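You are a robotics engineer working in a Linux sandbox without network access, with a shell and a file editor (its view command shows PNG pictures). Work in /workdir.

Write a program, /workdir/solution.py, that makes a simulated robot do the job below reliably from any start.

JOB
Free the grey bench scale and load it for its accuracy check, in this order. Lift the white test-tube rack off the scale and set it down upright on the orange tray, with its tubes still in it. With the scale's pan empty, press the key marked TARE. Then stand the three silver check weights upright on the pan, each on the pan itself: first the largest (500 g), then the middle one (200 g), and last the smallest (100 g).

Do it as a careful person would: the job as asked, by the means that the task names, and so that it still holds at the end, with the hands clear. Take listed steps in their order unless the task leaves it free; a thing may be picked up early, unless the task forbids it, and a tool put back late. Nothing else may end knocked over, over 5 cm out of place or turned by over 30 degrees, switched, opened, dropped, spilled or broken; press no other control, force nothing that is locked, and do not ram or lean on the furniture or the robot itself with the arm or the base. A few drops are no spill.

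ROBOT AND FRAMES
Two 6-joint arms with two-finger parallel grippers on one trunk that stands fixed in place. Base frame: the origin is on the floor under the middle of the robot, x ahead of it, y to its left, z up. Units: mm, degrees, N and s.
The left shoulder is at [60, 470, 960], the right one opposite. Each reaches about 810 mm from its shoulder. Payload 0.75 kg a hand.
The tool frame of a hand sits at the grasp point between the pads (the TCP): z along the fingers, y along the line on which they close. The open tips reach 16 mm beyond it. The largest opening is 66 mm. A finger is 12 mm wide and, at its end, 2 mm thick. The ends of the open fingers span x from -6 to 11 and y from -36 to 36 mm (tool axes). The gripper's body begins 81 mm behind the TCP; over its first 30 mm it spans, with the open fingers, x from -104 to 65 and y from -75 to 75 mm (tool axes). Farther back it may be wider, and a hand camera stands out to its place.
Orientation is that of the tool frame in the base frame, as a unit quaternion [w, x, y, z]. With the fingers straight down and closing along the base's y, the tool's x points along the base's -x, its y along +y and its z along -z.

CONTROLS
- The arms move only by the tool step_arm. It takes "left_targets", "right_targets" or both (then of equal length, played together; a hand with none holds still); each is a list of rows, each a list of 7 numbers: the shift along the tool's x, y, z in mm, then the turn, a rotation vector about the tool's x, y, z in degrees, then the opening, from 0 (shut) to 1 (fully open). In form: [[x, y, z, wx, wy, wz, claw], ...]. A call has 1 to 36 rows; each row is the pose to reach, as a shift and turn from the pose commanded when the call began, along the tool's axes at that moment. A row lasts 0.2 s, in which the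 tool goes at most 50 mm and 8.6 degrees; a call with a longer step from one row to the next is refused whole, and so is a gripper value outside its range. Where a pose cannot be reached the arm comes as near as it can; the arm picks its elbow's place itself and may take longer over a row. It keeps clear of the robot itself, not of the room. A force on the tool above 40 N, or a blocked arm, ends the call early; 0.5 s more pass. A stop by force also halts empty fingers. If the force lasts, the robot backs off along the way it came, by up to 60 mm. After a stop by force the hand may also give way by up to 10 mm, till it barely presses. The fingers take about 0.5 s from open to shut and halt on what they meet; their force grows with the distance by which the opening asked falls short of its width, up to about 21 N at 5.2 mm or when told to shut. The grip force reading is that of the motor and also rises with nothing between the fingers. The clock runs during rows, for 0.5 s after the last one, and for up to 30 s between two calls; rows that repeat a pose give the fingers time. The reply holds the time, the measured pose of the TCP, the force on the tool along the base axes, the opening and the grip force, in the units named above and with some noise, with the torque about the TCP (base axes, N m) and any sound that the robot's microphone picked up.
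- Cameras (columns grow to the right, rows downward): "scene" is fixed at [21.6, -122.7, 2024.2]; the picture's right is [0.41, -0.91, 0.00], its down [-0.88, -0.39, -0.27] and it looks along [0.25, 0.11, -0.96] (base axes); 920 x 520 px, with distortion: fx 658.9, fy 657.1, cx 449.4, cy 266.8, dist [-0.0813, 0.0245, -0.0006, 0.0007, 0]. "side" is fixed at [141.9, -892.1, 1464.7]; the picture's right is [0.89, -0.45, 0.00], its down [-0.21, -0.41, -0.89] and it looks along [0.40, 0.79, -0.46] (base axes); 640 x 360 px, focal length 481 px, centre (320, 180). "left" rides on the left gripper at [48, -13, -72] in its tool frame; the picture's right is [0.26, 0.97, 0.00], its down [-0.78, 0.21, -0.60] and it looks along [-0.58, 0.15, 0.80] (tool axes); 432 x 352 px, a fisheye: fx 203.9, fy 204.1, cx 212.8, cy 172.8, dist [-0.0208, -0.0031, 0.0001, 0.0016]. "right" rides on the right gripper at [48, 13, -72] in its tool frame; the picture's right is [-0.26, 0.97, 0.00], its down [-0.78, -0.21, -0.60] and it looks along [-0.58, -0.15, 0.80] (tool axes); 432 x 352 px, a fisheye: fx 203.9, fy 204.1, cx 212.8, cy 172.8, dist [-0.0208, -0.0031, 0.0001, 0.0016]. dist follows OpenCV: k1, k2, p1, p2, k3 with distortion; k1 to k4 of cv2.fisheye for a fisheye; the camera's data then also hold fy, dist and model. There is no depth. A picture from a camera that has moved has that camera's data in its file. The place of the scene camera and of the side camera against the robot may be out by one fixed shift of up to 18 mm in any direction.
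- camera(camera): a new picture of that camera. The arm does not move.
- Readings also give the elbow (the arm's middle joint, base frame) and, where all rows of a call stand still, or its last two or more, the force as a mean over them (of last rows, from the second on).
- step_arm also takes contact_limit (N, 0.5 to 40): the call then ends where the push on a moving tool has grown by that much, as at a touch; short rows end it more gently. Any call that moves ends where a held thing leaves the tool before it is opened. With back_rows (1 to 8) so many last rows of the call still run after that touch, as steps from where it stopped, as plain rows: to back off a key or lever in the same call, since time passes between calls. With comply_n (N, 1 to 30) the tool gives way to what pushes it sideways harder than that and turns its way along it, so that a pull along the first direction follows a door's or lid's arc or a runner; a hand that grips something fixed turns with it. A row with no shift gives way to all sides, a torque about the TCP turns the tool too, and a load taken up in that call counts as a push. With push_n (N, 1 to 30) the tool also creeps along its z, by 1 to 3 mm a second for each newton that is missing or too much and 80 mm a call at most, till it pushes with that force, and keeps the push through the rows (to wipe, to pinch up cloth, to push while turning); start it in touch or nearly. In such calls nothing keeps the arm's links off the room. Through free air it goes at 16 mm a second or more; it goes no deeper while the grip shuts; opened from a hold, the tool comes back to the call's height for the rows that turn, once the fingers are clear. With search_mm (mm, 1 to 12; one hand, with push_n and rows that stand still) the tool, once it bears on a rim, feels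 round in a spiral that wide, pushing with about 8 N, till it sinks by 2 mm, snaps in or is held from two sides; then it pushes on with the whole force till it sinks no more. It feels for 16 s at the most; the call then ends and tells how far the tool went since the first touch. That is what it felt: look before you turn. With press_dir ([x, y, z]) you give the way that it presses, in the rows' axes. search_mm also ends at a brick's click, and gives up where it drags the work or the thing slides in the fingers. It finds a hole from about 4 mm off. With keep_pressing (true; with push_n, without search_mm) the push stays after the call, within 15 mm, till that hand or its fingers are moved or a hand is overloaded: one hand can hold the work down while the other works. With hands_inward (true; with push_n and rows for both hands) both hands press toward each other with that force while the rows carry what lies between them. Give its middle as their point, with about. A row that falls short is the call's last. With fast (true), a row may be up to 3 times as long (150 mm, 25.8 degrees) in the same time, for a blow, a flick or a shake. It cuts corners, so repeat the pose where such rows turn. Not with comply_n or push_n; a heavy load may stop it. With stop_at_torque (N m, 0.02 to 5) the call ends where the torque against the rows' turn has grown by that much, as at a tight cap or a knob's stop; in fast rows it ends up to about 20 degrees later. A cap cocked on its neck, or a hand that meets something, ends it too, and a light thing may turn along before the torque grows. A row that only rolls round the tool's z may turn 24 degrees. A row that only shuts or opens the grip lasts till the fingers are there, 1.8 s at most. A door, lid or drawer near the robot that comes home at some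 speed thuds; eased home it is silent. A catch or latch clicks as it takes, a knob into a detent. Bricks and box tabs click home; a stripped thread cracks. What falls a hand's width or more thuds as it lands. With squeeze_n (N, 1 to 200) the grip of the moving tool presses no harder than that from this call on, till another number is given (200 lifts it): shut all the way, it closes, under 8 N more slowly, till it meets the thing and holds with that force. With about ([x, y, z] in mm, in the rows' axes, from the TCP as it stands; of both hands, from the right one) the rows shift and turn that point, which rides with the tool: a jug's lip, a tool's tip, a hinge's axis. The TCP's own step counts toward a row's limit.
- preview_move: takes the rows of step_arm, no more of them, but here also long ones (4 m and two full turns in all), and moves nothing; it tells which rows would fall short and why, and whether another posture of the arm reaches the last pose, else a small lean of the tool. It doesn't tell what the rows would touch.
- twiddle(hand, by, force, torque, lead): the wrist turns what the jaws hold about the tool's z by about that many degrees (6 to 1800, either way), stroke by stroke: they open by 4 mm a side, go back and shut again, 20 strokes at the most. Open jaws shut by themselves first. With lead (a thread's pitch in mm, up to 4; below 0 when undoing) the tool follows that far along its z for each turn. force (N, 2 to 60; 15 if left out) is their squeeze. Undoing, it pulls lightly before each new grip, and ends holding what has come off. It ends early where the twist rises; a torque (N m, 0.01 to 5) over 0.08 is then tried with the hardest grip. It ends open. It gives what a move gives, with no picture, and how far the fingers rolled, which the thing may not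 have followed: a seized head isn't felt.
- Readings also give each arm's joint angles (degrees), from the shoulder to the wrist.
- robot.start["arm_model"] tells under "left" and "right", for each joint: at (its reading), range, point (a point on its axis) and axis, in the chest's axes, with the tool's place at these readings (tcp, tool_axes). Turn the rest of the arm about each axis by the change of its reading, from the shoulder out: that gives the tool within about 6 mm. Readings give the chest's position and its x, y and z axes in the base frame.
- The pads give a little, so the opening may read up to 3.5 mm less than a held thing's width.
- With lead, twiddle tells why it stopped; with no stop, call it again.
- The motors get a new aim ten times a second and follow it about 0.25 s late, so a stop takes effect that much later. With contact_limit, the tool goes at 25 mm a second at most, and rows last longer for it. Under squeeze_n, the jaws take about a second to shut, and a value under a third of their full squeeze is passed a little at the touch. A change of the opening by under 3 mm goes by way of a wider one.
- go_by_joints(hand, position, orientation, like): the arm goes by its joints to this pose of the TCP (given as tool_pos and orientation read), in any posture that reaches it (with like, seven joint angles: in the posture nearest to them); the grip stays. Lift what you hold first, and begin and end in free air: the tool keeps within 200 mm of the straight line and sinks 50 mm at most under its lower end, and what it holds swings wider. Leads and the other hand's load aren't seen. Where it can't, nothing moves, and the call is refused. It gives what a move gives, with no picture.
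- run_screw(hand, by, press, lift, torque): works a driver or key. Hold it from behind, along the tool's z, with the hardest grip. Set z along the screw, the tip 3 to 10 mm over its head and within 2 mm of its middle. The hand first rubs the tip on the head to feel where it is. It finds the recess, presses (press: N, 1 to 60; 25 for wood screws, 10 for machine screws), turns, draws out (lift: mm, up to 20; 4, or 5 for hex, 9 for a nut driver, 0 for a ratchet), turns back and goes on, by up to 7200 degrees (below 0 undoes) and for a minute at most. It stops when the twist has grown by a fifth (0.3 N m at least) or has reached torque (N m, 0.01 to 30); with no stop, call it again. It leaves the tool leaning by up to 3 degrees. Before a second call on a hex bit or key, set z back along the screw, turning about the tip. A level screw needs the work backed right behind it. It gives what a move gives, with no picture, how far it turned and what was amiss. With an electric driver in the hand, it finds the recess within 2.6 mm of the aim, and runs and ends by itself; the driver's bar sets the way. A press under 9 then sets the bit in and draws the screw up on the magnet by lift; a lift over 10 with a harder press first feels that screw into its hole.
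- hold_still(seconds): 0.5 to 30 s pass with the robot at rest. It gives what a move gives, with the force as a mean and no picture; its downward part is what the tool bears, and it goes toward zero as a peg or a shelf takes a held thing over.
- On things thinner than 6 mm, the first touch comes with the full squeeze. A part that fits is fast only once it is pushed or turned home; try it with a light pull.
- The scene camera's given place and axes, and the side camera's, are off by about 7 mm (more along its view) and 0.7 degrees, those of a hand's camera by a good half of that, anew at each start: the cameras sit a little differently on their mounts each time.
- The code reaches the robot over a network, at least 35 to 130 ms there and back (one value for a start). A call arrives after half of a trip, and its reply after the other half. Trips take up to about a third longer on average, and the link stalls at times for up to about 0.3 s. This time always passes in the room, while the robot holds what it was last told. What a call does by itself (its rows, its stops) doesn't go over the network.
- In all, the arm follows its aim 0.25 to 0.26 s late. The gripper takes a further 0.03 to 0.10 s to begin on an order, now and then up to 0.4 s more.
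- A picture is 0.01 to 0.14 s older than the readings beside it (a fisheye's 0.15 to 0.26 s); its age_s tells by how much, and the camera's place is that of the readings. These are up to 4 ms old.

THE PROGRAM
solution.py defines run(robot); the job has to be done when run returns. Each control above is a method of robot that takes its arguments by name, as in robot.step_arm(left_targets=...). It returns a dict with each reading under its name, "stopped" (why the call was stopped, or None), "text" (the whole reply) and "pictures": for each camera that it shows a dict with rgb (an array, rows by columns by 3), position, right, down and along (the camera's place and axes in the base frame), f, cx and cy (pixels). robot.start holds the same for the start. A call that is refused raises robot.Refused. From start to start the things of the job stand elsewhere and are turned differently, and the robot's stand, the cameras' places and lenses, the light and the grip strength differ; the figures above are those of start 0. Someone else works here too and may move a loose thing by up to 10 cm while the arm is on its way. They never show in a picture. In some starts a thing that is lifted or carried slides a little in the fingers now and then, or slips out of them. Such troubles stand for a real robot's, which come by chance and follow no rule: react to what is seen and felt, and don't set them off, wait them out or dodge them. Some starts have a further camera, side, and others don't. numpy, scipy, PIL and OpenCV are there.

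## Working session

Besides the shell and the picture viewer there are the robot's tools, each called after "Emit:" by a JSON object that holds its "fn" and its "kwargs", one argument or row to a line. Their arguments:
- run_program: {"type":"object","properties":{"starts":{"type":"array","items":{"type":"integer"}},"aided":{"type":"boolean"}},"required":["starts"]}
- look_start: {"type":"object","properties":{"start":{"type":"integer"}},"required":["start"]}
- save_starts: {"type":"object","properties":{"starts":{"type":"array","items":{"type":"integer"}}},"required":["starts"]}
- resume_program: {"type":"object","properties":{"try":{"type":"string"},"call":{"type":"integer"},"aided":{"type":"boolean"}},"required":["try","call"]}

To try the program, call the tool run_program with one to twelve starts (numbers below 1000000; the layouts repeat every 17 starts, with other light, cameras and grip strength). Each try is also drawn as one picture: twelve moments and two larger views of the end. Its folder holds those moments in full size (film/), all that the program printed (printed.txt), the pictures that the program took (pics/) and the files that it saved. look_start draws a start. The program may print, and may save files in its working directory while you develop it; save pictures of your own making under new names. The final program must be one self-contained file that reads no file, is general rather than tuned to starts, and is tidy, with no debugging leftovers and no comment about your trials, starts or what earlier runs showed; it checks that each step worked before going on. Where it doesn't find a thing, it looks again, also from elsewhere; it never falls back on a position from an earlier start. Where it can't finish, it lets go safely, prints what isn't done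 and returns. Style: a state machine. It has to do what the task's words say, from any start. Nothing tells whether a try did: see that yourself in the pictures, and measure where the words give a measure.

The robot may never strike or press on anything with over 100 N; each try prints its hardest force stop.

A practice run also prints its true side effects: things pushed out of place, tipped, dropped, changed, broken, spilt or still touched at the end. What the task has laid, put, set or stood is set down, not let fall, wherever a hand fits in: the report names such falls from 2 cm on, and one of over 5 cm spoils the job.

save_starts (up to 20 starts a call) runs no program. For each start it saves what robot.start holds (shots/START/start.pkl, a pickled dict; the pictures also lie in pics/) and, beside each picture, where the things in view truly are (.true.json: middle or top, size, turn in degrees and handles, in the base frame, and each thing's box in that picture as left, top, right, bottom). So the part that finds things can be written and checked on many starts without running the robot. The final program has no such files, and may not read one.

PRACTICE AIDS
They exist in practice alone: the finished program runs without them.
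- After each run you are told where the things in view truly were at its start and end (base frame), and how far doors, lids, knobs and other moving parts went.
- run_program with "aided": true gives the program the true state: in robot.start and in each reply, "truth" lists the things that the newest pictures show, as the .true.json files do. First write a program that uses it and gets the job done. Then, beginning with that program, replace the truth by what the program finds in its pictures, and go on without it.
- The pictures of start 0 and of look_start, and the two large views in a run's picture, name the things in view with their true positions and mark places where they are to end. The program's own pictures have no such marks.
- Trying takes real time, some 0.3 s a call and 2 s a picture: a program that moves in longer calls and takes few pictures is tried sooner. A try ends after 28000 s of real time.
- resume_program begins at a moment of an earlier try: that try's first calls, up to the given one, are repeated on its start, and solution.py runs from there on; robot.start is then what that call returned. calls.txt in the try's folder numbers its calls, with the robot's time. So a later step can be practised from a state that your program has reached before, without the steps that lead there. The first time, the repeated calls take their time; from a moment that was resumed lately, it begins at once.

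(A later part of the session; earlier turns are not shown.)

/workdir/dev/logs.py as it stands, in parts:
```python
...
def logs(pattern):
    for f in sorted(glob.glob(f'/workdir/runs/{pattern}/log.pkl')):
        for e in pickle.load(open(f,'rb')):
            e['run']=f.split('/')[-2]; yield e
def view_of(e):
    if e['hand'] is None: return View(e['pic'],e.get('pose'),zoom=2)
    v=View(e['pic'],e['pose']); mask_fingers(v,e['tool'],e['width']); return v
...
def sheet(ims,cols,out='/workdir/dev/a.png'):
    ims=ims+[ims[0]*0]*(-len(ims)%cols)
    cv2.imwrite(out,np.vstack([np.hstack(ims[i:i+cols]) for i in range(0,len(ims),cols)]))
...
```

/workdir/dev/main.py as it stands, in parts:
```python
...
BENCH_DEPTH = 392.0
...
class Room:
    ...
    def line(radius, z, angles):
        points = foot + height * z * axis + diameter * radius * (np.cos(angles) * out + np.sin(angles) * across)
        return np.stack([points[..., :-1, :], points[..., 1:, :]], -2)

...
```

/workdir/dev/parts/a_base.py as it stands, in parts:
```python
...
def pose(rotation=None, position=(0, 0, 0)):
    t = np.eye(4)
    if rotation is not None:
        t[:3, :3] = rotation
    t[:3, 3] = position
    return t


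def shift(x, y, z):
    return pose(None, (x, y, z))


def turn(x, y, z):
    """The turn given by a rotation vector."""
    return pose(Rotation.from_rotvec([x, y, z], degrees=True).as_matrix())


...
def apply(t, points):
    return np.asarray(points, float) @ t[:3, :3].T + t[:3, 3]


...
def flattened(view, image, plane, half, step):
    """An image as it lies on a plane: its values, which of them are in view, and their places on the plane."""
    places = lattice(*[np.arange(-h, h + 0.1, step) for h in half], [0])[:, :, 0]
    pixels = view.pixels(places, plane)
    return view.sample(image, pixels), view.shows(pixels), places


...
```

Emit:
{"fn": "run_program", "kwargs": {
  "starts": [1006,110,111,112,113,114,115,116,117,118,119,120],
  "aided": true
}}

```text
start 1006: the program ran to its end; ended at 567 s after 252 calls; force stops 0; side effects: none; picture: runs/028_start1006/film.png
truly, at the start (base frame, mm): test-tube rack middle [460.0, -317.0, 997.0], turned 180.0 degrees; orange tray middle [411.0, 121.0, 859.0], turned 133.0 degrees; tare key middle [250.0, -386.0, 902.0], slid to -0.0 (shut 0.0, open 2.0); large check weight middle [473.0, -532.0, 884.0], turned -73.0 degrees; scale pan top [430.0, -317.0, 961.0], turned -90.0 degrees; middle check weight middle [472.0, -665.0, 875.0], turned 125.0 degrees; small check weight middle [323.0, -133.0, 870.0], turned -1.0 degrees; tube cap middle [408.0, -347.0, 1079.0], turned -133.0 degrees; tube cap middle [450.0, -307.0, 1079.0], turned 152.0 degrees; empty tube middle [408.0, -347.0, 1024.0], turned -133.0 degrees; tube cap middle [450.0, -426.0, 1079.0], turned -135.0 degrees; empty tube middle [450.0, -307.0, 1024.0], turned 152.0 degrees; tube cap middle [491.0, -367.0,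 1079.0], turned 134.0 degrees; tube cap middle [512.0, -307.0, 1079.0], turned 130.0 degrees; waste tube middle [450.0, -426.0, 1024.0], turned -135.0 degrees; balance tube middle [491.0, -367.0, 1024.0], turned 134.0 degrees
truly, at the end (base frame, mm): test-tube rack middle [409.0, 119.0, 889.0], turned 134.0 degrees; orange tray middle [411.0, 121.0, 859.0], turned 133.0 degrees; tare key middle [250.0, -386.0, 902.0], slid to -0.0 (shut 0.0, open 2.0); large check weight middle [449.0, -406.0, 996.0], turned -120.0 degrees; scale pan top [430.0, -317.0, 961.0], turned -90.0 degrees; middle check weight middle [449.0, -270.0, 987.0], turned 171.0 degrees; small check weight middle [371.0, -312.0, 982.0], turned 113.0 degrees; stirring rod middle [305.0, -900.0, 853.0], turned -84.0 degrees
truly, parts that move: tare key slides from 0 (shut) to 2 (open) mm: -0 at the start, -0 to 1.5 on the way, -0 at the end; scale power key slides from 0 (shut) to 2 (open) mm: -0 at the start, -0 to -0 on the way, -0 at the end; cell light button slides from 0 (shut) to 2 (open) mm: -0 at the start, -0 to -0 on the way, -0 at the end; top drawer slides from 0 (shut) to 475 (open) mm: 0 at the start, 0 to 0 on the way, 0 at the end; second drawer slides from 0 (shut) to 475 (open) mm: 0 at the start, 0 to 0 on the way, 0 at the end; vortex mixer key slides from 0 (shut) to 2 (open) mm: -0 at the start, -0 to -0 on the way, -0 at the end; vortex cup slides from 0 (shut) to 3 (open) mm: -0 at the start, -0 to -0 on the way, -0 at the end
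The scale is tared and loaded.
calls 252

start 110: the program ran to its end; ended at 562 s after 256 calls; force stops 0; side effects: none; picture: runs/028_start110/film.png
truly, at the start (base frame, mm): test-tube rack middle [510.0, -140.0, 997.0], turned 180.0 degrees; orange tray middle [496.0, 223.0, 859.0], turned -12.0 degrees; tare key middle [300.0, -209.0, 902.0], slid to -0.0 (shut 0.0, open 2.0); large check weight middle [492.0, -481.0, 884.0], turned 119.0 degrees; scale pan top [480.0, -140.0, 961.0], turned -90.0 degrees; middle check weight middle [578.0, -356.0, 875.0], turned 118.0 degrees; small check weight middle [335.0, 187.0, 870.0], turned 108.0 degrees; tube cap middle [458.0, -170.0, 1079.0], turned -133.0 degrees; tube cap middle [500.0, -249.0, 1079.0], turned -135.0 degrees; empty tube middle [458.0, -170.0, 1024.0], turned -133.0 degrees; tube cap middle [500.0, -130.0, 1079.0], turned 152.0 degrees; waste tube middle [500.0, -249.0, 1024.0], turned -135.0 degrees; tube cap middle [541.0, -190.0, 1079.0], turned 134.0 degrees; empty tube middle [500.0, -130.0, 1024.0], turned 152.0 degrees; balance tube middle [541.0, -190.0, 1024.0], turned 134.0 degrees; tube cap middle [562.0, -130.0, 1079.0], turned 130.0 degrees
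truly, at the end (base frame, mm): test-tube rack middle [492.0, 216.0, 889.0], turned 168.0 degrees; orange tray middle [496.0, 223.0, 859.0], turned -12.0 degrees; tare key middle [300.0, -209.0, 902.0], slid to -0.0 (shut 0.0, open 2.0); large check weight middle [498.0, -137.0, 996.0], turned 167.0 degrees; scale pan top [480.0, -140.0, 961.0], turned -90.0 degrees; middle check weight middle [420.0, -139.0, 987.0], turned 95.0 degrees; small check weight middle [420.0, -52.0, 982.0], turned 80.0 degrees; stirring rod middle [355.0, -850.0, 853.0], turned -84.0 degrees
truly, parts that move: tare key slides from 0 (shut) to 2 (open) mm: -0 at the start, -0 to 1.5 on the way, -0 at the end; scale power key slides from 0 (shut) to 2 (open) mm: -0 at the start, -0 to -0 on the way, -0 at the end; cell light button slides from 0 (shut) to 2 (open) mm: -0 at the start, -0 to -0 on the way, -0 at the end; top drawer slides from 0 (shut) to 475 (open) mm: 0 at the start, 0 to 0 on the way, 0 at the end; second drawer slides from 0 (shut) to 475 (open) mm: 0 at the start, 0 to 0 on the way, 0 at the end; vortex mixer key slides from 0 (shut) to 2 (open) mm: -0 at the start, -0 to -0 on the way, -0 at the end; vortex cup slides from 0 (shut) to 3 (open) mm: -0 at the start, -0 to -0 on the way, -0 at the end
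[132] take_weight: the large weight is not where it was seen
The scale is tared and loaded.
calls 256

start 111: the program ran to its end; ended at 561 s after 275 calls; force stops 0; side effects: none; picture: runs/028_start111/film.png
truly, at the start (base frame, mm): test-tube rack middle [560.0, -169.0, 997.0], turned 180.0 degrees; orange tray middle [548.0, 179.0, 859.0], turned -177.0 degrees; tare key middle [350.0, -238.0, 902.0], slid to -0.0 (shut 0.0, open 2.0); large check weight middle [596.0, -424.0, 884.0], turned -73.0 degrees; scale pan top [530.0, -169.0, 961.0], turned -90.0 degrees; middle check weight middle [586.0, -508.0, 875.0], turned -38.0 degrees; small check weight middle [411.0, 109.0, 870.0], turned -7.0 degrees; tube cap middle [508.0, -199.0, 1079.0], turned -133.0 degrees; tube cap middle [550.0, -278.0, 1079.0], turned -135.0 degrees; empty tube middle [508.0, -199.0, 1024.0], turned -133.0 degrees; waste tube middle [550.0, -278.0, 1024.0], turned -135.0 degrees; tube cap middle [550.0, -159.0, 1079.0], turned 152.0 degrees; tube cap middle [591.0, -219.0, 1079.0], turned 134.0 degrees; empty tube middle [550.0, -159.0, 1024.0], turned 152.0 degrees; balance tube middle [591.0, -219.0, 1024.0], turned 134.0 degrees; scale power key middle [350.0, -94.0, 902.0], slid to -0.0 (shut 0.0, open 2.0)
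truly, at the end (base frame, mm): test-tube rack middle [547.0, 179.0, 889.0], turned -177.0 degrees; orange tray middle [548.0, 179.0, 859.0], turned -177.0 degrees; tare key middle [350.0, -238.0, 902.0], slid to -0.0 (shut 0.0, open 2.0); large check weight middle [470.0, -75.0, 996.0], turned -28.0 degrees; scale pan top [530.0, -169.0, 961.0], turned -90.0 degrees; middle check weight middle [551.0, -258.0, 987.0], turned -10.0 degrees; small check weight middle [513.0, -163.0, 982.0], turned -9.0 degrees
truly, parts that move: tare key slides from 0 (shut) to 2 (open) mm: -0 at the start, -0 to 1.5 on the way, -0 at the end; scale power key slides from 0 (shut) to 2 (open) mm: -0 at the start, -0 to -0 on the way, -0 at the end; monitor power button slides from 0 (shut) to 2 (open) mm: -0 at the start, -0 to -0 on the way, -0 at the end; cell light button slides from 0 (shut) to 2 (open) mm: -0 at the start, -0 to -0 on the way, -0 at the end; top drawer slides from 0 (shut) to 475 (open) mm: 0 at the start, 0 to 0 on the way, 0 at the end; vortex cup slides from 0 (shut) to 3 (open) mm: -0 at the start, -0 to -0 on the way, -0 at the end
[183] take_weight: the middle weight is not where it was seen
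The scale is tared and loaded.
calls 275

start 112: the program ran to its end; ended at 474 s after 214 calls; force stops 0; side effects: none; picture: runs/028_start112/film.png
truly, at the start (base frame, mm): test-tube rack middle [510.0, 501.0, 997.0], turned -180.0 degrees; orange tray middle [500.0, 831.0, 859.0], turned 0.0 degrees; tare key middle [300.0, 432.0, 902.0], slid to -0.0 (shut 0.0, open 2.0); large check weight middle [321.0, 301.0, 884.0], turned 117.0 degrees; scale pan top [480.0, 501.0, 961.0], turned -90.0 degrees; middle check weight middle [663.0, 322.0, 875.0], turned -54.0 degrees; small check weight middle [364.0, 845.0, 870.0], turned 138.0 degrees; spray bottle trigger middle [533.0, -570.0, 1075.0], turned to -0.0 degrees (shut 0.0, open 20.0); tube cap middle [458.0, 471.0, 1079.0], turned -133.0 degrees; sponge middle [365.0, -445.0, 866.0]; tube cap middle [500.0, 392.0, 1079.0], turned -135.0 degrees; empty tube middle [458.0, 471.0, 1024.0], turned -133.0 degrees; waste tube middle [500.0, 392.0, 1024.0], turned -135.0 degrees; bottle cap middle [580.0, -460.0, 976.0], turned -90.0 degrees; tube cap middle [500.0, 511.0, 1079.0], turned 152.0 degrees; tube cap middle [541.0, 451.0, 1079.0], turned 134.0 degrees
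truly, at the end (base frame, mm): test-tube rack middle [501.0, 836.0, 889.0], turned -180.0 degrees; orange tray middle [500.0, 831.0, 859.0], turned 0.0 degrees; tare key middle [300.0, 432.0, 902.0], slid to -0.0 (shut 0.0, open 2.0); large check weight middle [421.0, 409.0, 996.0], turned 50.0 degrees; scale pan top [480.0, 501.0, 961.0], turned -90.0 degrees; middle check weight middle [501.0, 588.0, 987.0], turned -101.0 degrees; small check weight middle [463.0, 498.0, 982.0], turned 94.0 degrees; scale power key middle [300.0, 576.0, 902.0], slid to -0.0 (shut 0.0, open 2.0); tube cap middle [449.0, 807.0, 971.0], turned -130.0 degrees; empty tube middle [449.0, 807.0, 916.0], turned -130.0 degrees; tube cap middle [491.0, 726.0, 971.0], turned -135.0 degrees
truly, parts that move: tare key slides from 0 (shut) to 2 (open) mm: -0 at the start, -0 to 1.5 on the way, -0 at the end; spray bottle trigger turns from 0 (shut) to 20 (open) degrees: -0 at the start, -0 to -0 on the way, -0 at the end; scale power key slides from 0 (shut) to 2 (open) mm: -0 at the start, -0 to -0 on the way, -0 at the end; centrifuge start key slides from 0 (shut) to 2 (open) mm: -0 at the start, -0 to -0 on the way, -0 at the end; centrifuge stop key slides from 0 (shut) to 2 (open) mm: -0 at the start, -0 to -0 on the way, -0 at the end; top drawer slides from 0 (shut) to 475 (open) mm: 0 at the start, 0 to 0 on the way, 0 at the end; second drawer slides from 0 (shut) to 475 (open) mm: 0 at the start, 0 to 0 on the way, 0 at the end; vortex mixer key slides from 0 (shut) to 2 (open) mm: -0 at the start, -0 to -0 on the way, -0 at the end
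[127] take_weight: the middle weight is not where it was seen
The scale is tared and loaded.
calls 214

start 113: the program ran to its end; ended at 696 s after 332 calls; force stops 0; side effects: none; picture: runs/028_start113/film.png
truly, at the start (base frame, mm): test-tube rack middle [510.0, -135.0, 997.0], turned 180.0 degrees; orange tray middle [552.0, 245.0, 859.0], turned -164.0 degrees; tare key middle [300.0, -204.0, 902.0], slid to -0.0 (shut 0.0, open 2.0); large check weight middle [322.0, -403.0, 884.0], turned -142.0 degrees; scale pan top [480.0, -135.0, 961.0], turned -90.0 degrees; middle check weight middle [634.0, -437.0, 875.0], turned 22.0 degrees; small check weight middle [335.0, 112.0, 870.0], turned 23.0 degrees; tube cap middle [458.0, -165.0, 1079.0], turned -133.0 degrees; tube cap middle [500.0, -244.0, 1079.0], turned -135.0 degrees; empty tube middle [458.0, -165.0, 1024.0], turned -133.0 degrees; tube cap middle [500.0, -125.0, 1079.0], turned 152.0 degrees; waste tube middle [500.0, -244.0, 1024.0], turned -135.0 degrees; tube cap middle [541.0, -185.0, 1079.0], turned 134.0 degrees; empty tube middle [500.0, -125.0, 1024.0], turned 152.0 degrees; balance tube middle [541.0, -185.0, 1024.0], turned 134.0 degrees; tube cap middle [562.0, -125.0, 1079.0], turned 130.0 degrees
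truly, at the end (base frame, mm): test-tube rack middle [551.0, 242.0, 889.0], turned -163.0 degrees; orange tray middle [552.0, 245.0, 859.0], turned -164.0 degrees; tare key middle [300.0, -204.0, 902.0], slid to -0.0 (shut 0.0, open 2.0); large check weight middle [461.0, -45.0, 996.0], turned -161.0 degrees; scale pan top [480.0, -135.0, 961.0], turned -90.0 degrees; middle check weight middle [421.0, -47.0, 987.0], turned -4.0 degrees; small check weight middle [502.0, -134.0, 982.0], turned 34.0 degrees; stirring rod middle [355.0, -850.0, 853.0], turned -84.0 degrees
truly, parts that move: tare key slides from 0 (shut) to 2 (open) mm: -0 at the start, -0 to 1.5 on the way, -0 at the end; scale power key slides from 0 (shut) to 2 (open) mm: -0 at the start, -0 to -0 on the way, -0 at the end; cell light button slides from 0 (shut) to 2 (open) mm: -0 at the start, -0 to -0 on the way, -0 at the end; top drawer slides from 0 (shut) to 475 (open) mm: 0 at the start, 0 to 0 on the way, 0 at the end; second drawer slides from 0 (shut) to 475 (open) mm: 0 at the start, 0 to 0 on the way, 0 at the end; vortex cup slides from 0 (shut) to 3 (open) mm: -0 at the start, -0 to -0 on the way, -0 at the end; vortex mixer key slides from 0 (shut) to 2 (open) mm: -0 at the start, -0 to -0 on the way, -0 at the end
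[181] carry_weight: the right hand stopped in row 6 (right hand): the held thing left the tool; the commanded pose is now the measured one
[242] take_weight: the small weight is not where it was seen
The scale is tared and loaded.
calls 332

start 114: the program ran to its end; ended at 558 s after 255 calls; force stops 1, the hardest at 40 N; side effects: none; picture: runs/028_start114/film.png
truly, at the start (base frame, mm): test-tube rack middle [410.0, -185.0, 997.0], turned 180.0 degrees; orange tray middle [400.0, 145.0, 859.0], turned 0.0 degrees; tare key middle [200.0, -254.0, 902.0], slid to -0.0 (shut 0.0, open 2.0); large check weight middle [441.0, -461.0, 884.0], turned 131.0 degrees; scale pan top [380.0, -185.0, 961.0], turned -90.0 degrees; middle check weight middle [532.0, -485.0, 875.0], turned 105.0 degrees; small check weight middle [255.0, 61.0, 870.0], turned 5.0 degrees; tube cap middle [400.0, -294.0, 1079.0], turned -135.0 degrees; tube cap middle [358.0, -215.0, 1079.0], turned -133.0 degrees; tube cap middle [441.0, -235.0, 1079.0], turned 134.0 degrees; waste tube middle [400.0, -294.0, 1024.0], turned -135.0 degrees; tube cap middle [400.0, -175.0, 1079.0], turned 152.0 degrees; empty tube middle [358.0, -215.0, 1024.0], turned -133.0 degrees; balance tube middle [441.0, -235.0, 1024.0], turned 134.0 degrees; empty tube middle [400.0, -175.0, 1024.0], turned 152.0 degrees; tube cap middle [462.0, -175.0, 1079.0], turned 130.0 degrees
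truly, at the end (base frame, mm): test-tube rack middle [401.0, 141.0, 889.0], turned -179.0 degrees; orange tray middle [400.0, 145.0, 859.0], turned 0.0 degrees; tare key middle [200.0, -254.0, 902.0], slid to -0.0 (shut 0.0, open 2.0); large check weight middle [321.0, -271.0, 996.0], turned 176.0 degrees; scale pan top [380.0, -185.0, 961.0], turned -90.0 degrees; middle check weight middle [402.0, -273.0, 987.0], turned -97.0 degrees; small check weight middle [402.0, -139.0, 982.0], turned 28.0 degrees
truly, parts that move: tare key slides from 0 (shut) to 2 (open) mm: -0 at the start, -0 to 1.5 on the way, -0 at the end; scale power key slides from 0 (shut) to 2 (open) mm: -0 at the start, -0 to -0 on the way, -0 at the end; monitor power button slides from 0 (shut) to 2 (open) mm: -0 at the start, -0 to -0 on the way, -0 at the end; cell light button slides from 0 (shut) to 2 (open) mm: -0 at the start, -0 to -0 on the way, -0 at the end; top drawer slides from 0 (shut) to 475 (open) mm: 0 at the start, 0 to 0 on the way, 0 at the end
[78] carry_rack: the left hand stopped in row 6 (left hand): the force on the tool passed its limit at 40 N (the readings are from after the stop); the commanded pose is now the measured one
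The scale is tared and loaded.
calls 255

start 115: the program ran to its end; ended at 707 s after 312 calls; force stops 0; side effects: none; picture: runs/028_start115/film.png
truly, at the start (base frame, mm): test-tube rack middle [541.0, 180.0, 997.0], turned -180.0 degrees; orange tray middle [533.0, 545.0, 859.0], turned 0.0 degrees; tare key middle [331.0, 111.0, 902.0], slid to -0.0 (shut 0.0, open 2.0); large check weight middle [412.0, -110.0, 884.0], turned -66.0 degrees; scale pan top [511.0, 180.0, 961.0], turned -90.0 degrees; middle check weight middle [588.0, -52.0, 875.0], turned -9.0 degrees; small check weight middle [330.0, 436.0, 870.0], turned -9.0 degrees; tube cap middle [489.0, 150.0, 1079.0], turned -133.0 degrees; tube cap middle [531.0, 190.0, 1079.0], turned 152.0 degrees; empty tube middle [489.0, 150.0, 1024.0], turned -133.0 degrees; scale power key middle [331.0, 255.0, 902.0], slid to -0.0 (shut 0.0, open 2.0); empty tube middle [531.0, 190.0, 1024.0], turned 152.0 degrees; stirring rod middle [305.0, -500.0, 853.0], turned -84.0 degrees; tube cap middle [593.0, 190.0, 1079.0], turned 130.0 degrees; tube cap middle [572.0, 130.0, 1079.0], turned 134.0 degrees; tube cap middle [531.0, 71.0, 1079.0], turned -135.0 degrees
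truly, at the end (base frame, mm): test-tube rack middle [532.0, 539.0, 889.0], turned 180.0 degrees; orange tray middle [533.0, 545.0, 859.0], turned 0.0 degrees; tare key middle [331.0, 111.0, 902.0], slid to -0.0 (shut 0.0, open 2.0); large check weight middle [533.0, 180.0, 996.0], turned -44.0 degrees; middle check weight middle [450.0, 88.0, 987.0], turned -9.0 degrees; small check weight middle [452.0, 179.0, 982.0], turned -32.0 degrees; sponge middle [315.0, -795.0, 866.0]; spray bottle trigger middle [483.0, -920.0, 1075.0], turned to -0.0 degrees (shut 0.0, open 20.0)
truly, parts that move: tare key slides from 0 (shut) to 2 (open) mm: -0 at the start, -0 to 1.5 on the way, -0 at the end; scale power key slides from 0 (shut) to 2 (open) mm: -0 at the start, -0 to -0 on the way, -0 at the end; cell light button slides from 0 (shut) to 2 (open) mm: -0 at the start, -0 to -0 on the way, -0 at the end; top drawer slides from 0 (shut) to 475 (open) mm: 0 at the start, 0 to 0 on the way, 0 at the end; second drawer slides from 0 (shut) to 475 (open) mm: 0 at the start, 0 to 0 on the way, 0 at the end; vortex mixer key slides from 0 (shut) to 2 (open) mm: -0 at the start, -0 to -0 on the way, -0 at the end; third drawer slides from 0 (shut) to 475 (open) mm: 0 at the start, 0 to 0 on the way, 0 at the end; spray bottle trigger turns from 0 (shut) to 20 (open) degrees: -0 at the start, -0 to -0 on the way, -0 at the end
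[137] take_weight: the large weight is not where it was seen
The scale is tared and loaded.
calls 312

start 116: the program ran to its end; ended at 516 s after 251 calls; force stops 0; side effects: none; picture: runs/028_start116/film.png
truly, at the start (base frame, mm): test-tube rack middle [510.0, -161.0, 997.0], turned 180.0 degrees; orange tray middle [500.0, 169.0, 859.0], turned 0.0 degrees; tare key middle [300.0, -230.0, 902.0], slid to -0.0 (shut 0.0, open 2.0); large check weight middle [396.0, -475.0, 884.0], turned 120.0 degrees; scale pan top [480.0, -161.0, 961.0], turned -90.0 degrees; middle check weight middle [455.0, -473.0, 875.0], turned -161.0 degrees; small check weight middle [364.0, 202.0, 870.0], turned -35.0 degrees; tube cap middle [458.0, -191.0, 1079.0], turned -133.0 degrees; tube cap middle [500.0, -270.0, 1079.0], turned -135.0 degrees; empty tube middle [458.0, -191.0, 1024.0], turned -133.0 degrees; waste tube middle [500.0, -270.0, 1024.0], turned -135.0 degrees; tube cap middle [500.0, -151.0, 1079.0], turned 152.0 degrees; tube cap middle [541.0, -211.0, 1079.0], turned 134.0 degrees; empty tube middle [500.0, -151.0, 1024.0], turned 152.0 degrees; balance tube middle [541.0, -211.0, 1024.0], turned 134.0 degrees; tube cap middle [562.0, -151.0, 1079.0], turned 130.0 degrees
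truly, at the end (base frame, mm): test-tube rack middle [503.0, 160.0, 889.0], turned -180.0 degrees; orange tray middle [500.0, 169.0, 859.0], turned 0.0 degrees; tare key middle [300.0, -230.0, 902.0], slid to -0.0 (shut 0.0, open 2.0); large check weight middle [501.0, -203.0, 996.0], turned 149.0 degrees; scale pan top [480.0, -161.0, 961.0], turned -90.0 degrees; middle check weight middle [420.0, -161.0, 987.0], turned -138.0 degrees; small check weight middle [426.0, -75.0, 982.0], turned -104.0 degrees
truly, parts that move: tare key slides from 0 (shut) to 2 (open) mm: -0 at the start, -0 to 1.5 on the way, -0 at the end; scale power key slides from 0 (shut) to 2 (open) mm: -0 at the start, -0 to -0 on the way, -0 at the end; cell light button slides from 0 (shut) to 2 (open) mm: -0 at the start, -0 to -0 on the way, -0 at the end; top drawer slides from 0 (shut) to 475 (open) mm: 0 at the start, 0 to 0 on the way, 0 at the end; second drawer slides from 0 (shut) to 475 (open) mm: 0 at the start, 0 to 0 on the way, 0 at the end
The scale is tared and loaded.
calls 251

start 117: the program ran to its end; ended at 545 s after 258 calls; force stops 0; side effects: none; picture: runs/028_start117/film.png
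truly, at the start (base frame, mm): test-tube rack middle [510.0, 188.0, 997.0], turned -180.0 degrees; orange tray middle [528.0, 528.0, 859.0], turned -173.0 degrees; tare key middle [300.0, 119.0, 902.0], slid to -0.0 (shut 0.0, open 2.0); large check weight middle [316.0, -2.0, 884.0], turned 95.0 degrees; middle check weight middle [520.0, -61.0, 875.0], turned -95.0 degrees; small check weight middle [347.0, 501.0, 870.0], turned -78.0 degrees; tube cap middle [458.0, 158.0, 1079.0], turned -133.0 degrees; tube cap middle [500.0, 198.0, 1079.0], turned 152.0 degrees; scale power key middle [300.0, 263.0, 902.0], slid to -0.0 (shut 0.0, open 2.0); empty tube middle [458.0, 158.0, 1024.0], turned -133.0 degrees; empty tube middle [500.0, 198.0, 1024.0], turned 152.0 degrees; tube cap middle [562.0, 198.0, 1079.0], turned 130.0 degrees; tube cap middle [541.0, 138.0, 1079.0], turned 134.0 degrees; tube cap middle [500.0, 79.0, 1079.0], turned -135.0 degrees; stirring rod middle [355.0, -650.0, 853.0], turned -84.0 degrees; empty tube middle [562.0, 198.0, 1024.0], turned 130.0 degrees
truly, at the end (base frame, mm): test-tube rack middle [528.0, 525.0, 889.0], turned -173.0 degrees; orange tray middle [528.0, 528.0, 859.0], turned -173.0 degrees; tare key middle [300.0, 119.0, 902.0], slid to -0.0 (shut 0.0, open 2.0); large check weight middle [500.0, 96.0, 996.0], turned 74.0 degrees; scale pan top [480.0, 188.0, 961.0], turned -90.0 degrees; middle check weight middle [419.0, 99.0, 987.0], turned -71.0 degrees; small check weight middle [461.0, 231.0, 982.0], turned -117.0 degrees; stirring rod middle [355.0, -650.0, 853.0], turned -84.0 degrees
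truly, parts that move: tare key slides from 0 (shut) to 2 (open) mm: -0 at the start, -0 to 1.5 on the way, -0 at the end; scale power key slides from 0 (shut) to 2 (open) mm: -0 at the start, -0 to -0 on the way, -0 at the end; cell light button slides from 0 (shut) to 2 (open) mm: -0 at the start, -0 to -0 on the way, -0 at the end; top drawer slides from 0 (shut) to 475 (open) mm: 0 at the start, 0 to 0 on the way, 0 at the end
The scale is tared and loaded.
calls 258

start 118: the program ran to its end; ended at 514 s after 247 calls; force stops 0; side effects: none; picture: runs/028_start118/film.png
truly, at the start (base frame, mm): test-tube rack middle [460.0, -103.0, 997.0], turned 180.0 degrees; orange tray middle [515.0, 253.0, 859.0], turned 174.0 degrees; tare key middle [250.0, -172.0, 902.0], slid to -0.0 (shut 0.0, open 2.0); large check weight middle [476.0, -369.0, 884.0], turned 69.0 degrees; scale pan top [430.0, -103.0, 961.0], turned -90.0 degrees; middle check weight middle [562.0, -425.0, 875.0], turned 101.0 degrees; small check weight middle [288.0, 140.0, 870.0], turned -34.0 degrees; tube cap middle [450.0, -212.0, 1079.0], turned -135.0 degrees; tube cap middle [408.0, -133.0, 1079.0], turned -133.0 degrees; waste tube middle [450.0, -212.0, 1024.0], turned -135.0 degrees; tube cap middle [491.0, -153.0, 1079.0], turned 134.0 degrees; empty tube middle [408.0, -133.0, 1024.0], turned -133.0 degrees; tube cap middle [450.0, -93.0, 1079.0], turned 152.0 degrees; balance tube middle [491.0, -153.0, 1024.0], turned 134.0 degrees; empty tube middle [450.0, -93.0, 1024.0], turned 152.0 degrees; tube cap middle [512.0, -93.0, 1079.0], turned 130.0 degrees
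truly, at the end (base frame, mm): test-tube rack middle [516.0, 254.0, 889.0], turned 175.0 degrees; orange tray middle [515.0, 253.0, 859.0], turned 174.0 degrees; tare key middle [250.0, -172.0, 902.0], slid to -0.0 (shut 0.0, open 2.0); large check weight middle [450.0, -10.0, 996.0], turned 115.0 degrees; scale pan top [430.0, -103.0, 961.0], turned -90.0 degrees; middle check weight middle [409.0, -100.0, 987.0], turned 147.0 degrees; small check weight middle [372.0, -11.0, 982.0], turned -34.0 degrees; stirring rod middle [305.0, -900.0, 853.0], turned -84.0 degrees
truly, parts that move: tare key slides from 0 (shut) to 2 (open) mm: -0 at the start, -0 to 1.5 on the way, -0 at the end; scale power key slides from 0 (shut) to 2 (open) mm: -0 at the start, -0 to -0 on the way, -0 at the end; cell light button slides from 0 (shut) to 2 (open) mm: -0 at the start, -0 to -0 on the way, -0 at the end; top drawer slides from 0 (shut) to 475 (open) mm: 0 at the start, 0 to 0 on the way, 0 at the end; vortex mixer key slides from 0 (shut) to 2 (open) mm: -0 at the start, -0 to -0 on the way, -0 at the end; vortex cup slides from 0 (shut) to 3 (open) mm: -0 at the start, -0 to -0 on the way, -0 at the end
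The scale is tared and loaded.
calls 247

start 119: the program ran to its end; ended at 521 s after 247 calls; force stops 0; side effects: none; picture: runs/028_start119/film.png
truly, at the start (base frame, mm): test-tube rack middle [510.0, -158.0, 997.0], turned 180.0 degrees; orange tray middle [508.0, 254.0, 859.0], turned -99.0 degrees; tare key middle [300.0, -227.0, 902.0], slid to -0.0 (shut 0.0, open 2.0); large check weight middle [531.0, -424.0, 884.0], turned -43.0 degrees; scale pan top [480.0, -158.0, 961.0], turned -90.0 degrees; middle check weight middle [611.0, -437.0, 875.0], turned -29.0 degrees; small check weight middle [329.0, 75.0, 870.0], turned -156.0 degrees; tube cap middle [458.0, -188.0, 1079.0], turned -133.0 degrees; tube cap middle [500.0, -267.0, 1079.0], turned -135.0 degrees; empty tube middle [458.0, -188.0, 1024.0], turned -133.0 degrees; waste tube middle [500.0, -267.0, 1024.0], turned -135.0 degrees; tube cap middle [500.0, -148.0, 1079.0], turned 152.0 degrees; tube cap middle [541.0, -208.0, 1079.0], turned 134.0 degrees; empty tube middle [500.0, -148.0, 1024.0], turned 152.0 degrees; balance tube middle [541.0, -208.0, 1024.0], turned 134.0 degrees; tube cap middle [562.0, -148.0, 1079.0], turned 130.0 degrees
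truly, at the end (base frame, mm): test-tube rack middle [512.0, 249.0, 889.0], turned -99.0 degrees; orange tray middle [508.0, 254.0, 859.0], turned -99.0 degrees; tare key middle [300.0, -227.0, 902.0], slid to -0.0 (shut 0.0, open 2.0); large check weight middle [461.0, -247.0, 996.0], turned -21.0 degrees; scale pan top [480.0, -158.0, 961.0], turned -90.0 degrees; middle check weight middle [501.0, -67.0, 987.0], turned 16.0 degrees; small check weight middle [461.0, -111.0, 982.0], turned -133.0 degrees
truly, parts that move: tare key slides from 0 (shut) to 2 (open) mm: -0 at the start, -0 to 1.5 on the way, -0 at the end; scale power key slides from 0 (shut) to 2 (open) mm: -0 at the start, -0 to -0 on the way, -0 at the end; cell light button slides from 0 (shut) to 2 (open) mm: -0 at the start, -0 to -0 on the way, -0 at the end; top drawer slides from 0 (shut) to 475 (open) mm: 0 at the start, 0 to 0 on the way, 0 at the end; vortex mixer key slides from 0 (shut) to 2 (open) mm: -0 at the start, -0 to -0 on the way, -0 at the end
The scale is tared and loaded.
calls 247

start 120: the program ran to its end; ended at 1798 s after 392 calls; force stops 0; side effects: none; picture: runs/028_start120/film.png
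truly, at the start (base frame, mm): test-tube rack middle [460.0, -165.0, 997.0], turned 180.0 degrees; orange tray middle [458.0, 274.0, 859.0], turned -172.0 degrees; tare key middle [250.0, -234.0, 902.0], slid to -0.0 (shut 0.0, open 2.0); large check weight middle [361.0, -480.0, 884.0], turned 101.0 degrees; scale pan top [430.0, -165.0, 961.0], turned -90.0 degrees; middle check weight middle [622.0, -425.0, 875.0], turned 16.0 degrees; small check weight middle [316.0, 68.0, 870.0], turned 95.0 degrees; tube cap middle [450.0, -274.0, 1079.0], turned -135.0 degrees; tube cap middle [408.0, -195.0, 1079.0], turned -133.0 degrees; waste tube middle [450.0, -274.0, 1024.0], turned -135.0 degrees; tube cap middle [450.0, -155.0, 1079.0], turned 152.0 degrees; tube cap middle [491.0, -215.0, 1079.0], turned 134.0 degrees; empty tube middle [450.0, -155.0, 1024.0], turned 152.0 degrees; balance tube middle [491.0, -215.0, 1024.0], turned 134.0 degrees; tube cap middle [512.0, -155.0, 1079.0], turned 130.0 degrees; empty tube middle [512.0, -155.0, 1024.0], turned 130.0 degrees
truly, at the end (base frame, mm): test-tube rack middle [457.0, 269.0, 889.0], turned -172.0 degrees; orange tray middle [458.0, 274.0, 859.0], turned -172.0 degrees; tare key middle [250.0, -234.0, 902.0], slid to -0.0 (shut 0.0, open 2.0); large check weight middle [451.0, -73.0, 996.0], turned -169.0 degrees; scale pan top [430.0, -165.0, 961.0], turned -90.0 degrees; middle check weight middle [651.0, -494.0, 875.0], turned 13.0 degrees; small check weight middle [316.0, 68.0, 870.0], turned 95.0 degrees; stirring rod middle [305.0, -800.0, 853.0], turned -84.0 degrees
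truly, parts that move: tare key slides from 0 (shut) to 2 (open) mm: -0 at the start, -0 to 1.5 on the way, -0 at the end; scale power key slides from 0 (shut) to 2 (open) mm: -0 at the start, -0 to -0 on the way, -0 at the end; cell light button slides from 0 (shut) to 2 (open) mm: -0 at the start, -0 to -0 on the way, -0 at the end; top drawer slides from 0 (shut) to 475 (open) mm: 0 at the start, 0 to 0 on the way, 0 at the end; second drawer slides from 0 (shut) to 475 (open) mm: 0 at the start, 0 to 0 on the way, 0 at the end; vortex mixer key slides from 0 (shut) to 2 (open) mm: -0 at the start, -0 to -0 on the way, -0 at the end; vortex cup slides from 0 (shut) to 3 (open) mm: -0 at the start, -0 to -0 on the way, -0 at the end
[171] take_weight: the middle weight is not where it was seen
[201] find_weights: weights not found: middle
[207] take_weight: the middle weight is out of reach
[213] take_weight: the middle weight is out of reach
[241] find_weights: weights not found: middle
[254] take_weight: the middle weight is out of reach
[283] find_weights: weights not found: middle
[296] take_weight: the middle weight is out of reach
[325] find_weights: weights not found: middle
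[354] find_weights: weights not found: middle
[383] find_weights: weights not found: middle
[390] take_weight: the middle weight is out of reach
Not done: standing the middle weight on the pan, standing the small weight on the pan
calls 392
```

```bash
cd /workdir/dev; cat ../runs/028_start120/trace.txt | head -1 | cut -c1-900; python - <<'EOF'
from logs import *
ims=[]
for e in logs('028_start120'):
    if 168<=e['n']<=215:
        print(e['n'],e['tag'],e['hand'],{k:v[:3,3] for k,v in e['room']['weights'].items()},e['room']['front'],e['room']['pan'][:3,3])
        if e['n']>171 and e['hand'] is None and not ims: ims.append(e['pic']['rgb'][:,:,::-1].copy())
cv2.imwrite('a.png',cv2.resize(ims[0],None,fx=1.4,fy=1.4))
EOF
```

```text
survey@0 find_weights@3 take_rack@4 take_rack@8 take_rack@10 carry_rack@29 carry_rack@33 pass_rack@34 carry_rack@66 set_rack@76 survey@98 find_weights@101 press_tare@102 survey@111 find_weights@114 take_weight@115 carry_weight@128 set_weight@138 survey@160 find_weights@164 take_weight@165 recover@171 survey@172 find_weights@175 recover@201 survey@201 find_weights@203 take_weight@207 recover@207 survey@207 find_weights@209 take_weight@213 recover@213 survey@213 find_weights@215 recover@241 survey@241 find_weights@243 take_weight@254 recover@254 survey@254 find_weights@256 recover@283 survey@283 find_weights@285 take_weight@296 recover@296 survey@296 find_weights@298 recover@325 survey@325 find_weights@327 recover@354 survey@354 find_weights@356 recover@383 survey@383 find_weights@385 take_weight@390
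168 take_weight right {'large': array([431.7, -74.3, 961. ]), 'middle': array([ 602.9, -426.1,  850. ]), 'small': array([295.7,  64.4, 850. ])} 233.02010094505528 [ 412.  -167.7  961. ]
171 take_weight right {'large': array([431.7, -74.3, 961. ]), 'middle': array([ 603.7, -425.9,  849. ]), 'small': array([295.7,  64.4, 850. ])} 233.02010094505528 [ 412.  -167.7  961. ]
175 survey None {'large': array([431.7, -74.3, 961. ]), 'middle': array([ 603.7, -425.9,  849. ]), 'small': array([295.7,  64.4, 850. ])} 233.02010094505528 [ 412.  -167.7  961. ]
176 find_weights None {'large': array([431.7, -74.3, 961. ]), 'middle': array([ 603.7, -425.9,  849. ]), 'small': array([295.7,  64.4, 850. ])} 233.02010094505528 [ 412.  -167.7  961. ]
177 find_weights None {'large': array([431.6, -74.3, 961. ]), 'middle': array([ 603.7, -425.9,  849. ]), 'small': array([295.7,  64.4, 850. ])} 233.02010094505528 [ 412.  -167.7  961. ]
179 find_weights right {'large': array([431.6, -74.3, 961. ]), 'middle': array([ 603.7, -425.9,  849. ]), 'small': array([295.7,  64.4, 850. ])} 233.02010094505528 [ 412.  -167.7  961. ]
181 find_weights right {'large': array([431.6, -74.3, 961. ]), 'middle': array([ 603.7, -425.9,  849. ]), 'small': array([295.7,  64.4, 850. ])} 233.02010094505528 [ 412.  -167.7  961. ]
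183 find_weights right {'large': array([431.6, -74.3, 961. ]), 'middle': array([ 603.7, -425.9,  849. ]), 'small': array([295.7,  64.4, 850. ])} 233.02010094505528 [ 412.  -167.7  961. ]
185 find_weights right {'large': array([431.6, -74.3, 961. ]), 'middle': array([ 603.7, -425.9,  849. ]), 'small': array([295.7,  64.4, 850. ])} 233.02010094505528 [ 412.  -167.7  961. ]
188 find_weights left {'large': array([431.6, -74.3, 961. ]), 'middle': array([ 603.7, -425.9,  849. ]), 'small': array([295.7,  64.4, 850. ])} 233.02010094505528 [ 412.  -167.7  961. ]
190 find_weights left {'large': array([431.6, -74.3, 961. ]), 'middle': array([ 603.7, -425.9,  849. ]), 'small': array([295.7,  64.4, 850. ])} 233.02010094505528 [ 412.  -167.7  961. ]
194 find_weights right {'large': array([431.6, -74.3, 961. ]), 'middle': array([ 603.7, -425.9,  849. ]), 'small': array([295.7,  64.4, 850. ])} 233.02010094505528 [ 412.  -167.7  961. ]
196 find_weights right {'large': array([431.6, -74.3, 961. ]), 'middle': array([ 603.7, -425.9,  849. ]), 'small': array([295.7,  64.4, 850. ])} 233.02010094505528 [ 412.  -167.7  961. ]
199 find_weights left {'large': array([431.6, -74.3, 961. ]), 'middle': array([ 603.7, -425.9,  849. ]), 'small': array([295.7,  64.4, 850. ])} 233.02010094505528 [ 412.  -167.7  961. ]
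201 find_weights left {'large': array([431.6, -74.3, 961. ]), 'middle': array([ 603.7, -425.9,  849. ]), 'small': array([295.7,  64.4, 850. ])} 233.02010094505528 [ 412.  -167.7  961. ]
203 survey None {'large': array([431.6, -74.3, 961. ]), 'small': array([295.7,  64.4, 850. ])} 233.02010094505528 [ 412.  -167.7  961. ]
204 find_weights None {'large': array([431.6, -74.3, 961. ]), 'small': array([295.7,  64.4, 850. ])} 233.02010094505528 [ 412.  -167.7  961. ]
205 find_weights None {'large': array([431.5, -74.4, 961. ]), 'small': array([295.8,  64.4, 850. ])} 233.02010094505528 [ 412.  -167.7  961. ]
207 find_weights right {'large': array([431.5, -74.4, 961. ]), 'small': array([295.8,  64.4, 850. ])} 233.02010094505528 [ 412.  -167.7  961. ]
209 survey None {'large': array([431.5, -74.4, 961. ]), 'small': array([295.8,  64.4, 850. ]), 'middle': array([ 588.2, -284.7,  863.5])} 233.02010094505528 [ 412.  -167.7  961. ]
210 find_weights None {'large': array([431.5, -74.4, 961. ]), 'small': array([295.8,  64.4, 850. ]), 'middle': array([ 588.2, -284.7,  863.5])} 233.02010094505528 [ 412.  -167.7  961. ]
211 find_weights None {'large': array([431.5, -74.4, 961. ]), 'small': array([295.7,  64.4, 850. ]), 'middle': array([ 588.2, -284.7,  863.5])} 233.02010094505528 [ 412.  -167.7  961. ]
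213 find_weights right {'large': array([431.5, -74.4, 961. ]), 'small': array([295.7,  64.4, 850. ]), 'middle': array([ 588.2, -284.7,  863.5])} 233.02010094505528 [ 412.  -167.7  961. ]
215 survey None {'large': array([431.5, -74.4, 961. ]), 'small': array([295.7,  64.4, 850. ]), 'middle': array([ 566.4, -298.4,  863.5])} 233.02010094505528 [ 412.  -167.7  961. ]
```

View /workdir/dev/a.png

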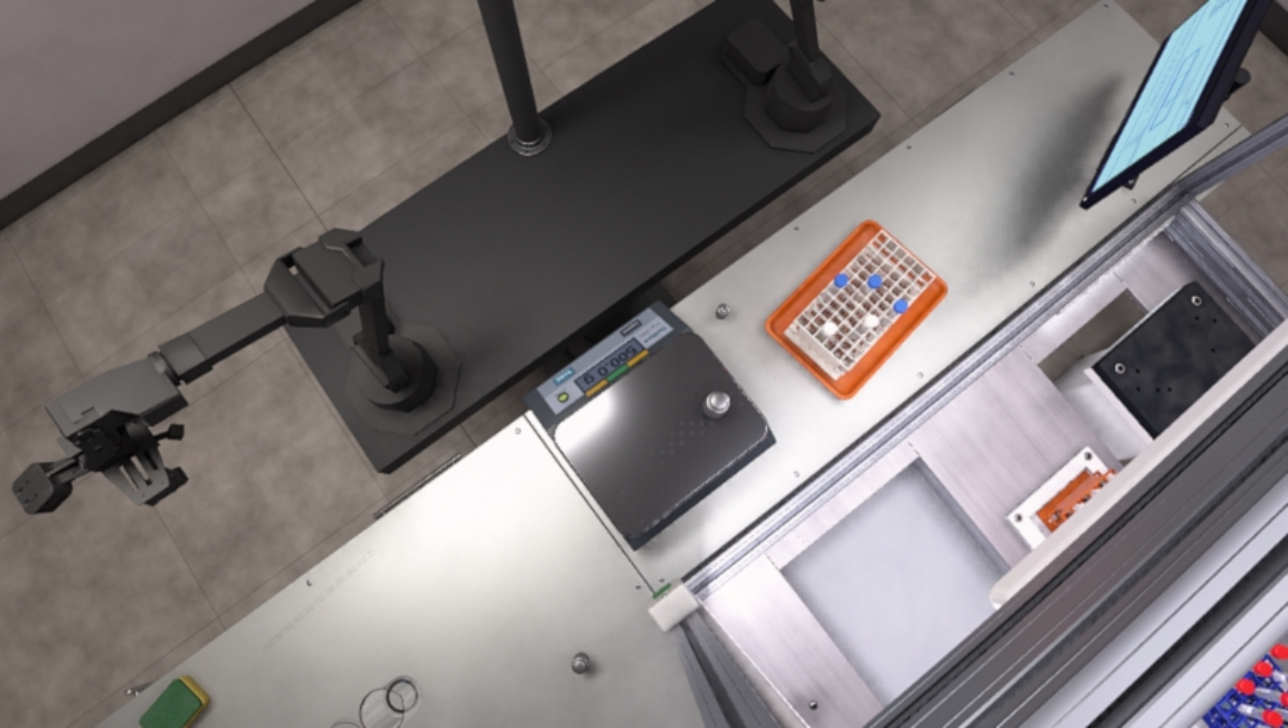

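```bash
cd /workdir/dev; cat > t_post.py <<'EOF'
from logs import *
OFF=[-302,-145,-296,-93,-240,-227,-120,-58,-220,-341,-161,-225,-375,-190,-299,-348,-307]
def post(view,front,pan):
    red,green,blue=np.moveaxis(view.rgb,-1,0)
    plane=shift(front+BENCH_DEPTH-34,pan[1,3],1140)@turn(0,90,0)
    flat,seen,places=flattened(view,(green-np.maximum(red,blue))/(green+15),plane,(40,600),2)
    tint=ndimage.uniform_filter(flat*seen,9)
    return tint.max(),apply(plane,places.reshape(-1,3)[tint.argmax()]),tint,apply(plane,places)
for run in sorted(glob.glob('/workdir/runs/02[268]_*')):
    r=run.split('/')[-1]; k=int(r.split('start')[1])%17; out=[]; first=True
    for e in logs(r):
        R=e['room']
        if R['front'] is None or (e['hand'] is None and not first): continue
        v=view_of(e); s,p,tint,pl=post(v,R['front'],R['pan']); err=p[1]-R['pan'][1,3]-OFF[k]
        if e['hand'] is None: first=False; sc=f"scene x{v.pose[0,3]-R['front']-392:5.0f} {s:.2f} {err:5.0f}"
        elif s>0.08: out.append((round(float(s),2),int(err),int(p[2]-1140)))
    good=[o for o in out if abs(o[1])<40]; bad=[o for o in out if abs(o[1])>=40]
    print(r[4:],k,sc,'| hand good',len(good),good[:2],'bad',sorted(bad)[-2:],flush=True)
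EOF
timeout 560 python t_post.py
```

```text
start52 1 scene x -271 0.26    -5 | hand good 8 [(0.34, -5, 4), (0.33, -7, 0)] bad [(0.12, 473, -16), (0.17, 471, -40)]
start53 2 scene x  -79 0.21    16 | hand good 0 [] bad [(0.1, 724, -10), (0.16, 710, -40)]
start55 4 scene x -155 0.22     4 | hand good 2 [(0.24, 12, -8), (0.27, 2, -2)] bad []
start59 8 scene x -121 0.00  -380 | hand good 6 [(0.25, -1, 18), (0.19, 6, 6)] bad [(0.13, 626, -12), (0.22, 568, -40)]
start61 10 scene x -166 0.20    -9 | hand good 6 [(0.27, 5, 2), (0.16, 7, 6)] bad [(0.09, 497, 6)]
start62 11 scene x   -7 0.00  -375 | hand good 6 [(0.29, -2, 10), (0.25, 7, 0)] bad [(0.15, 547, -16), (0.17, 587, -14)]
start63 12 scene x   -5 0.00   975 | hand good 0 [] bad [(0.12, 681, -6), (0.12, 721, -8)]
start64 13 scene x -194 0.30     2 | hand good 5 [(0.32, -2, 2), (0.24, 4, 0)] bad [(0.12, 456, 6), (0.16, 438, -40)]
start65 14 scene x -136 0.00  -301 | hand good 1 [(0.32, -3, 4)] bad [(0.11, 709, -4), (0.17, 663, -40)]
start66 15 scene x  -43 0.13     0 | hand good 2 [(0.29, -2, 4), (0.26, 0, 4)] bad [(0.09, 570, 16)]
start67 16 scene x -153 0.21    -9 | hand good 2 [(0.2, -13, 4), (0.2, -13, 6)] bad [(0.17, 645, 4), (0.18, 593, -40)]
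start68 0 scene x -159 0.07   -26 | hand good 2 [(0.23, -18, 6), (0.24, -22, 10)] bad [(0.14, 610, -18), (0.18, 666, -18)]
start101 16 scene x  -13 0.08   -11 | hand good 5 [(0.3, -3, 0), (0.2, 15, 2)] bad [(0.15, 649, 2), (0.22, 603, -40)]
start102 0 scene x -565 0.34     2 | hand good 0 [] bad [(0.12, 658, -26), (0.12, 678, -22)]
start103 1 scene x -183 0.14    -9 | hand good 8 [(0.32, -6, 4), (0.32, -6, 0)] bad [(0.18, 539, -16), (0.25, 497, -40)]
start104 2 scene x  -79 0.08   -16 | hand good 1 [(0.31, -4, -6)] bad [(0.13, 724, -8), (0.17, 694, -40)]
start105 3 scene x -117 0.25    -9 | hand good 8 [(0.35, -5, 4), (0.34, -1, 2)] bad [(0.09, 667, -4), (0.11, 669, 14)]
start106 4 scene x -132 0.11    -6 | hand good 4 [(0.23, 8, -10), (0.26, 4, 2)] bad []
start107 5 scene x -155 0.21     7 | hand good 2 [(0.32, 11, 4), (0.29, 9, -8)] bad [(0.13, 673, 6), (0.17, 627, -40)]
start108 6 scene x -153 0.20   -22 | hand good 9 [(0.28, 0, -4), (0.28, -4, -2)] bad [(0.15, 480, -24), (0.17, 514, -22)]
start109 7 scene x -210 0.14    -2 | hand good 8 [(0.28, -6, 10), (0.29, -2, 4)] bad [(0.17, 606, -24), (0.18, 562, -24)]
start66 15 scene x  -43 0.13     0 | hand good 5 [(0.12, 8, 4), (0.27, 0, 2)] bad [(0.11, 560, -40), (0.15, 558, -40)]
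start70 2 scene x   35 0.00  -304 | hand good 0 [] bad [(0.16, 716, 6), (0.21, 688, -40)]
start98 13 scene x -102 0.22    -2 | hand good 2 [(0.31, -2, 2), (0.32, -8, 4)] bad []
start1006 3 scene x   22 0.06    -5 | hand good 8 [(0.33, -5, -2), (0.33, -3, 0)] bad [(0.13, 649, 8), (0.2, 641, -40)]
start110 8 scene x -135 0.20    -4 | hand good 6 [(0.35, 3, 10), (0.28, 7, 4)] bad [(0.14, 568, -6), (0.15, 630, -10)]
start111 9 scene x  -22 0.00    65 | hand good 1 [(0.28, -7, 0)] bad [(0.11, 691, -28), (0.15, 713, -26)]
start112 10 scene x  -11 0.00   631 | hand good 7 [(0.28, 1, 2), (0.26, 7, 0)] bad []
start113 11 scene x -134 0.24     3 | hand good 7 [(0.3, -2, 8), (0.14, 9, 0)] bad [(0.13, 551, -4), (0.14, 601, -12)]
start114 12 scene x -216 0.18   -35 | hand good 0 [] bad [(0.11, 671, -16), (0.14, 711, -22)]
start115 13 scene x  -34 0.04     2 | hand good 2 [(0.29, -6, 0), (0.28, -8, 0)] bad []
start116 14 scene x -124 0.23   -29 | hand good 1 [(0.18, -3, -8)] bad [(0.19, 697, -6), (0.26, 667, -40)]
start117 15 scene x  -24 0.01   152 | hand good 3 [(0.3, -8, 2), (0.31, -4, 4)] bad [(0.09, 522, -40), (0.11, 544, 6)]
start118 16 scene x -119 0.22     7 | hand good 3 [(0.31, -5, 2), (0.26, -13, 8)] bad [(0.11, 613, -8), (0.14, 625, 6)]
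start119 0 scene x -216 0.18   -10 | hand good 0 [] bad [(0.14, 628, -24), (0.16, 670, -28)]
start120 1 scene x -131 0.20    -1 | hand good 7 [(0.34, -3, 2), (0.34, -3, 0)] bad [(0.16, 545, -14), (0.24, 501, -40)]
```

```bash
cd /workdir/dev; cat > t_deep.py <<'EOF'
from logs import *
OFF=[-302,-145,-296,-93,-240,-227,-120,-58,-220,-341,-161,-225,-375,-190,-299,-348,-307]
ims=[]; T={}
for run in sorted(glob.glob('/workdir/runs/02[68]_*')):
    r=run.split('/')[-1]; k=int(r.split('start')[1])%17
    es=list(logs(r)); tr=es[-1]['truth']
    if 'cell light button' not in tr: continue
    b=np.array(tr['cell light button']['middle']); o=b+[34,0,-290]
    for n,t in tr.items():
        p=np.array(t.get('middle',t.get('top')))-o
        if -700<p[1]<60 and -400<p[0]<400 and p[2]>-10 and not any(w in n for w in('weight','tube','scale','tare','button')): T.setdefault(n,set()).add((*map(int,p),*map(int,t.get('size',[]))))
    e=[e for e in es if e['hand'] is None][3]; v=view_of(e); R=e['room']
    flat,seen,_=flattened(v,v.rgb,shift(R['front']+392,R['pan'][1,3]+OFF[k]-250,850),(300,350),2)
    im=flat.clip(0,255).astype(np.uint8)[::-1,::-1,::-1].copy(); cv2.line(im,(0,150),(350,150),(0,0,255)); cv2.line(im,(50,0),(50,300),(0,0,255)); cv2.putText(im,r[4:],(60,20),0,.5,(255,0,255))
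    if len(ims)<9 and (flat.sum(-1)>0).mean()>.8: ims.append(im)
for n,s in T.items(): print(n,sorted(s)[:2])
sheet(ims,3)
EOF
timeout 500 python t_deep.py
```

```text
Traceback (most recent call last):
  File "/workdir/dev/t_deep.py", line 8, in <module>
    b=np.array(tr['cell light button']['middle']); o=b+[34,0,-290]
               ~~~~~~~~~~~~~~~~~~~~~~~^^^^^^^^^^
KeyError: 'middle'
```

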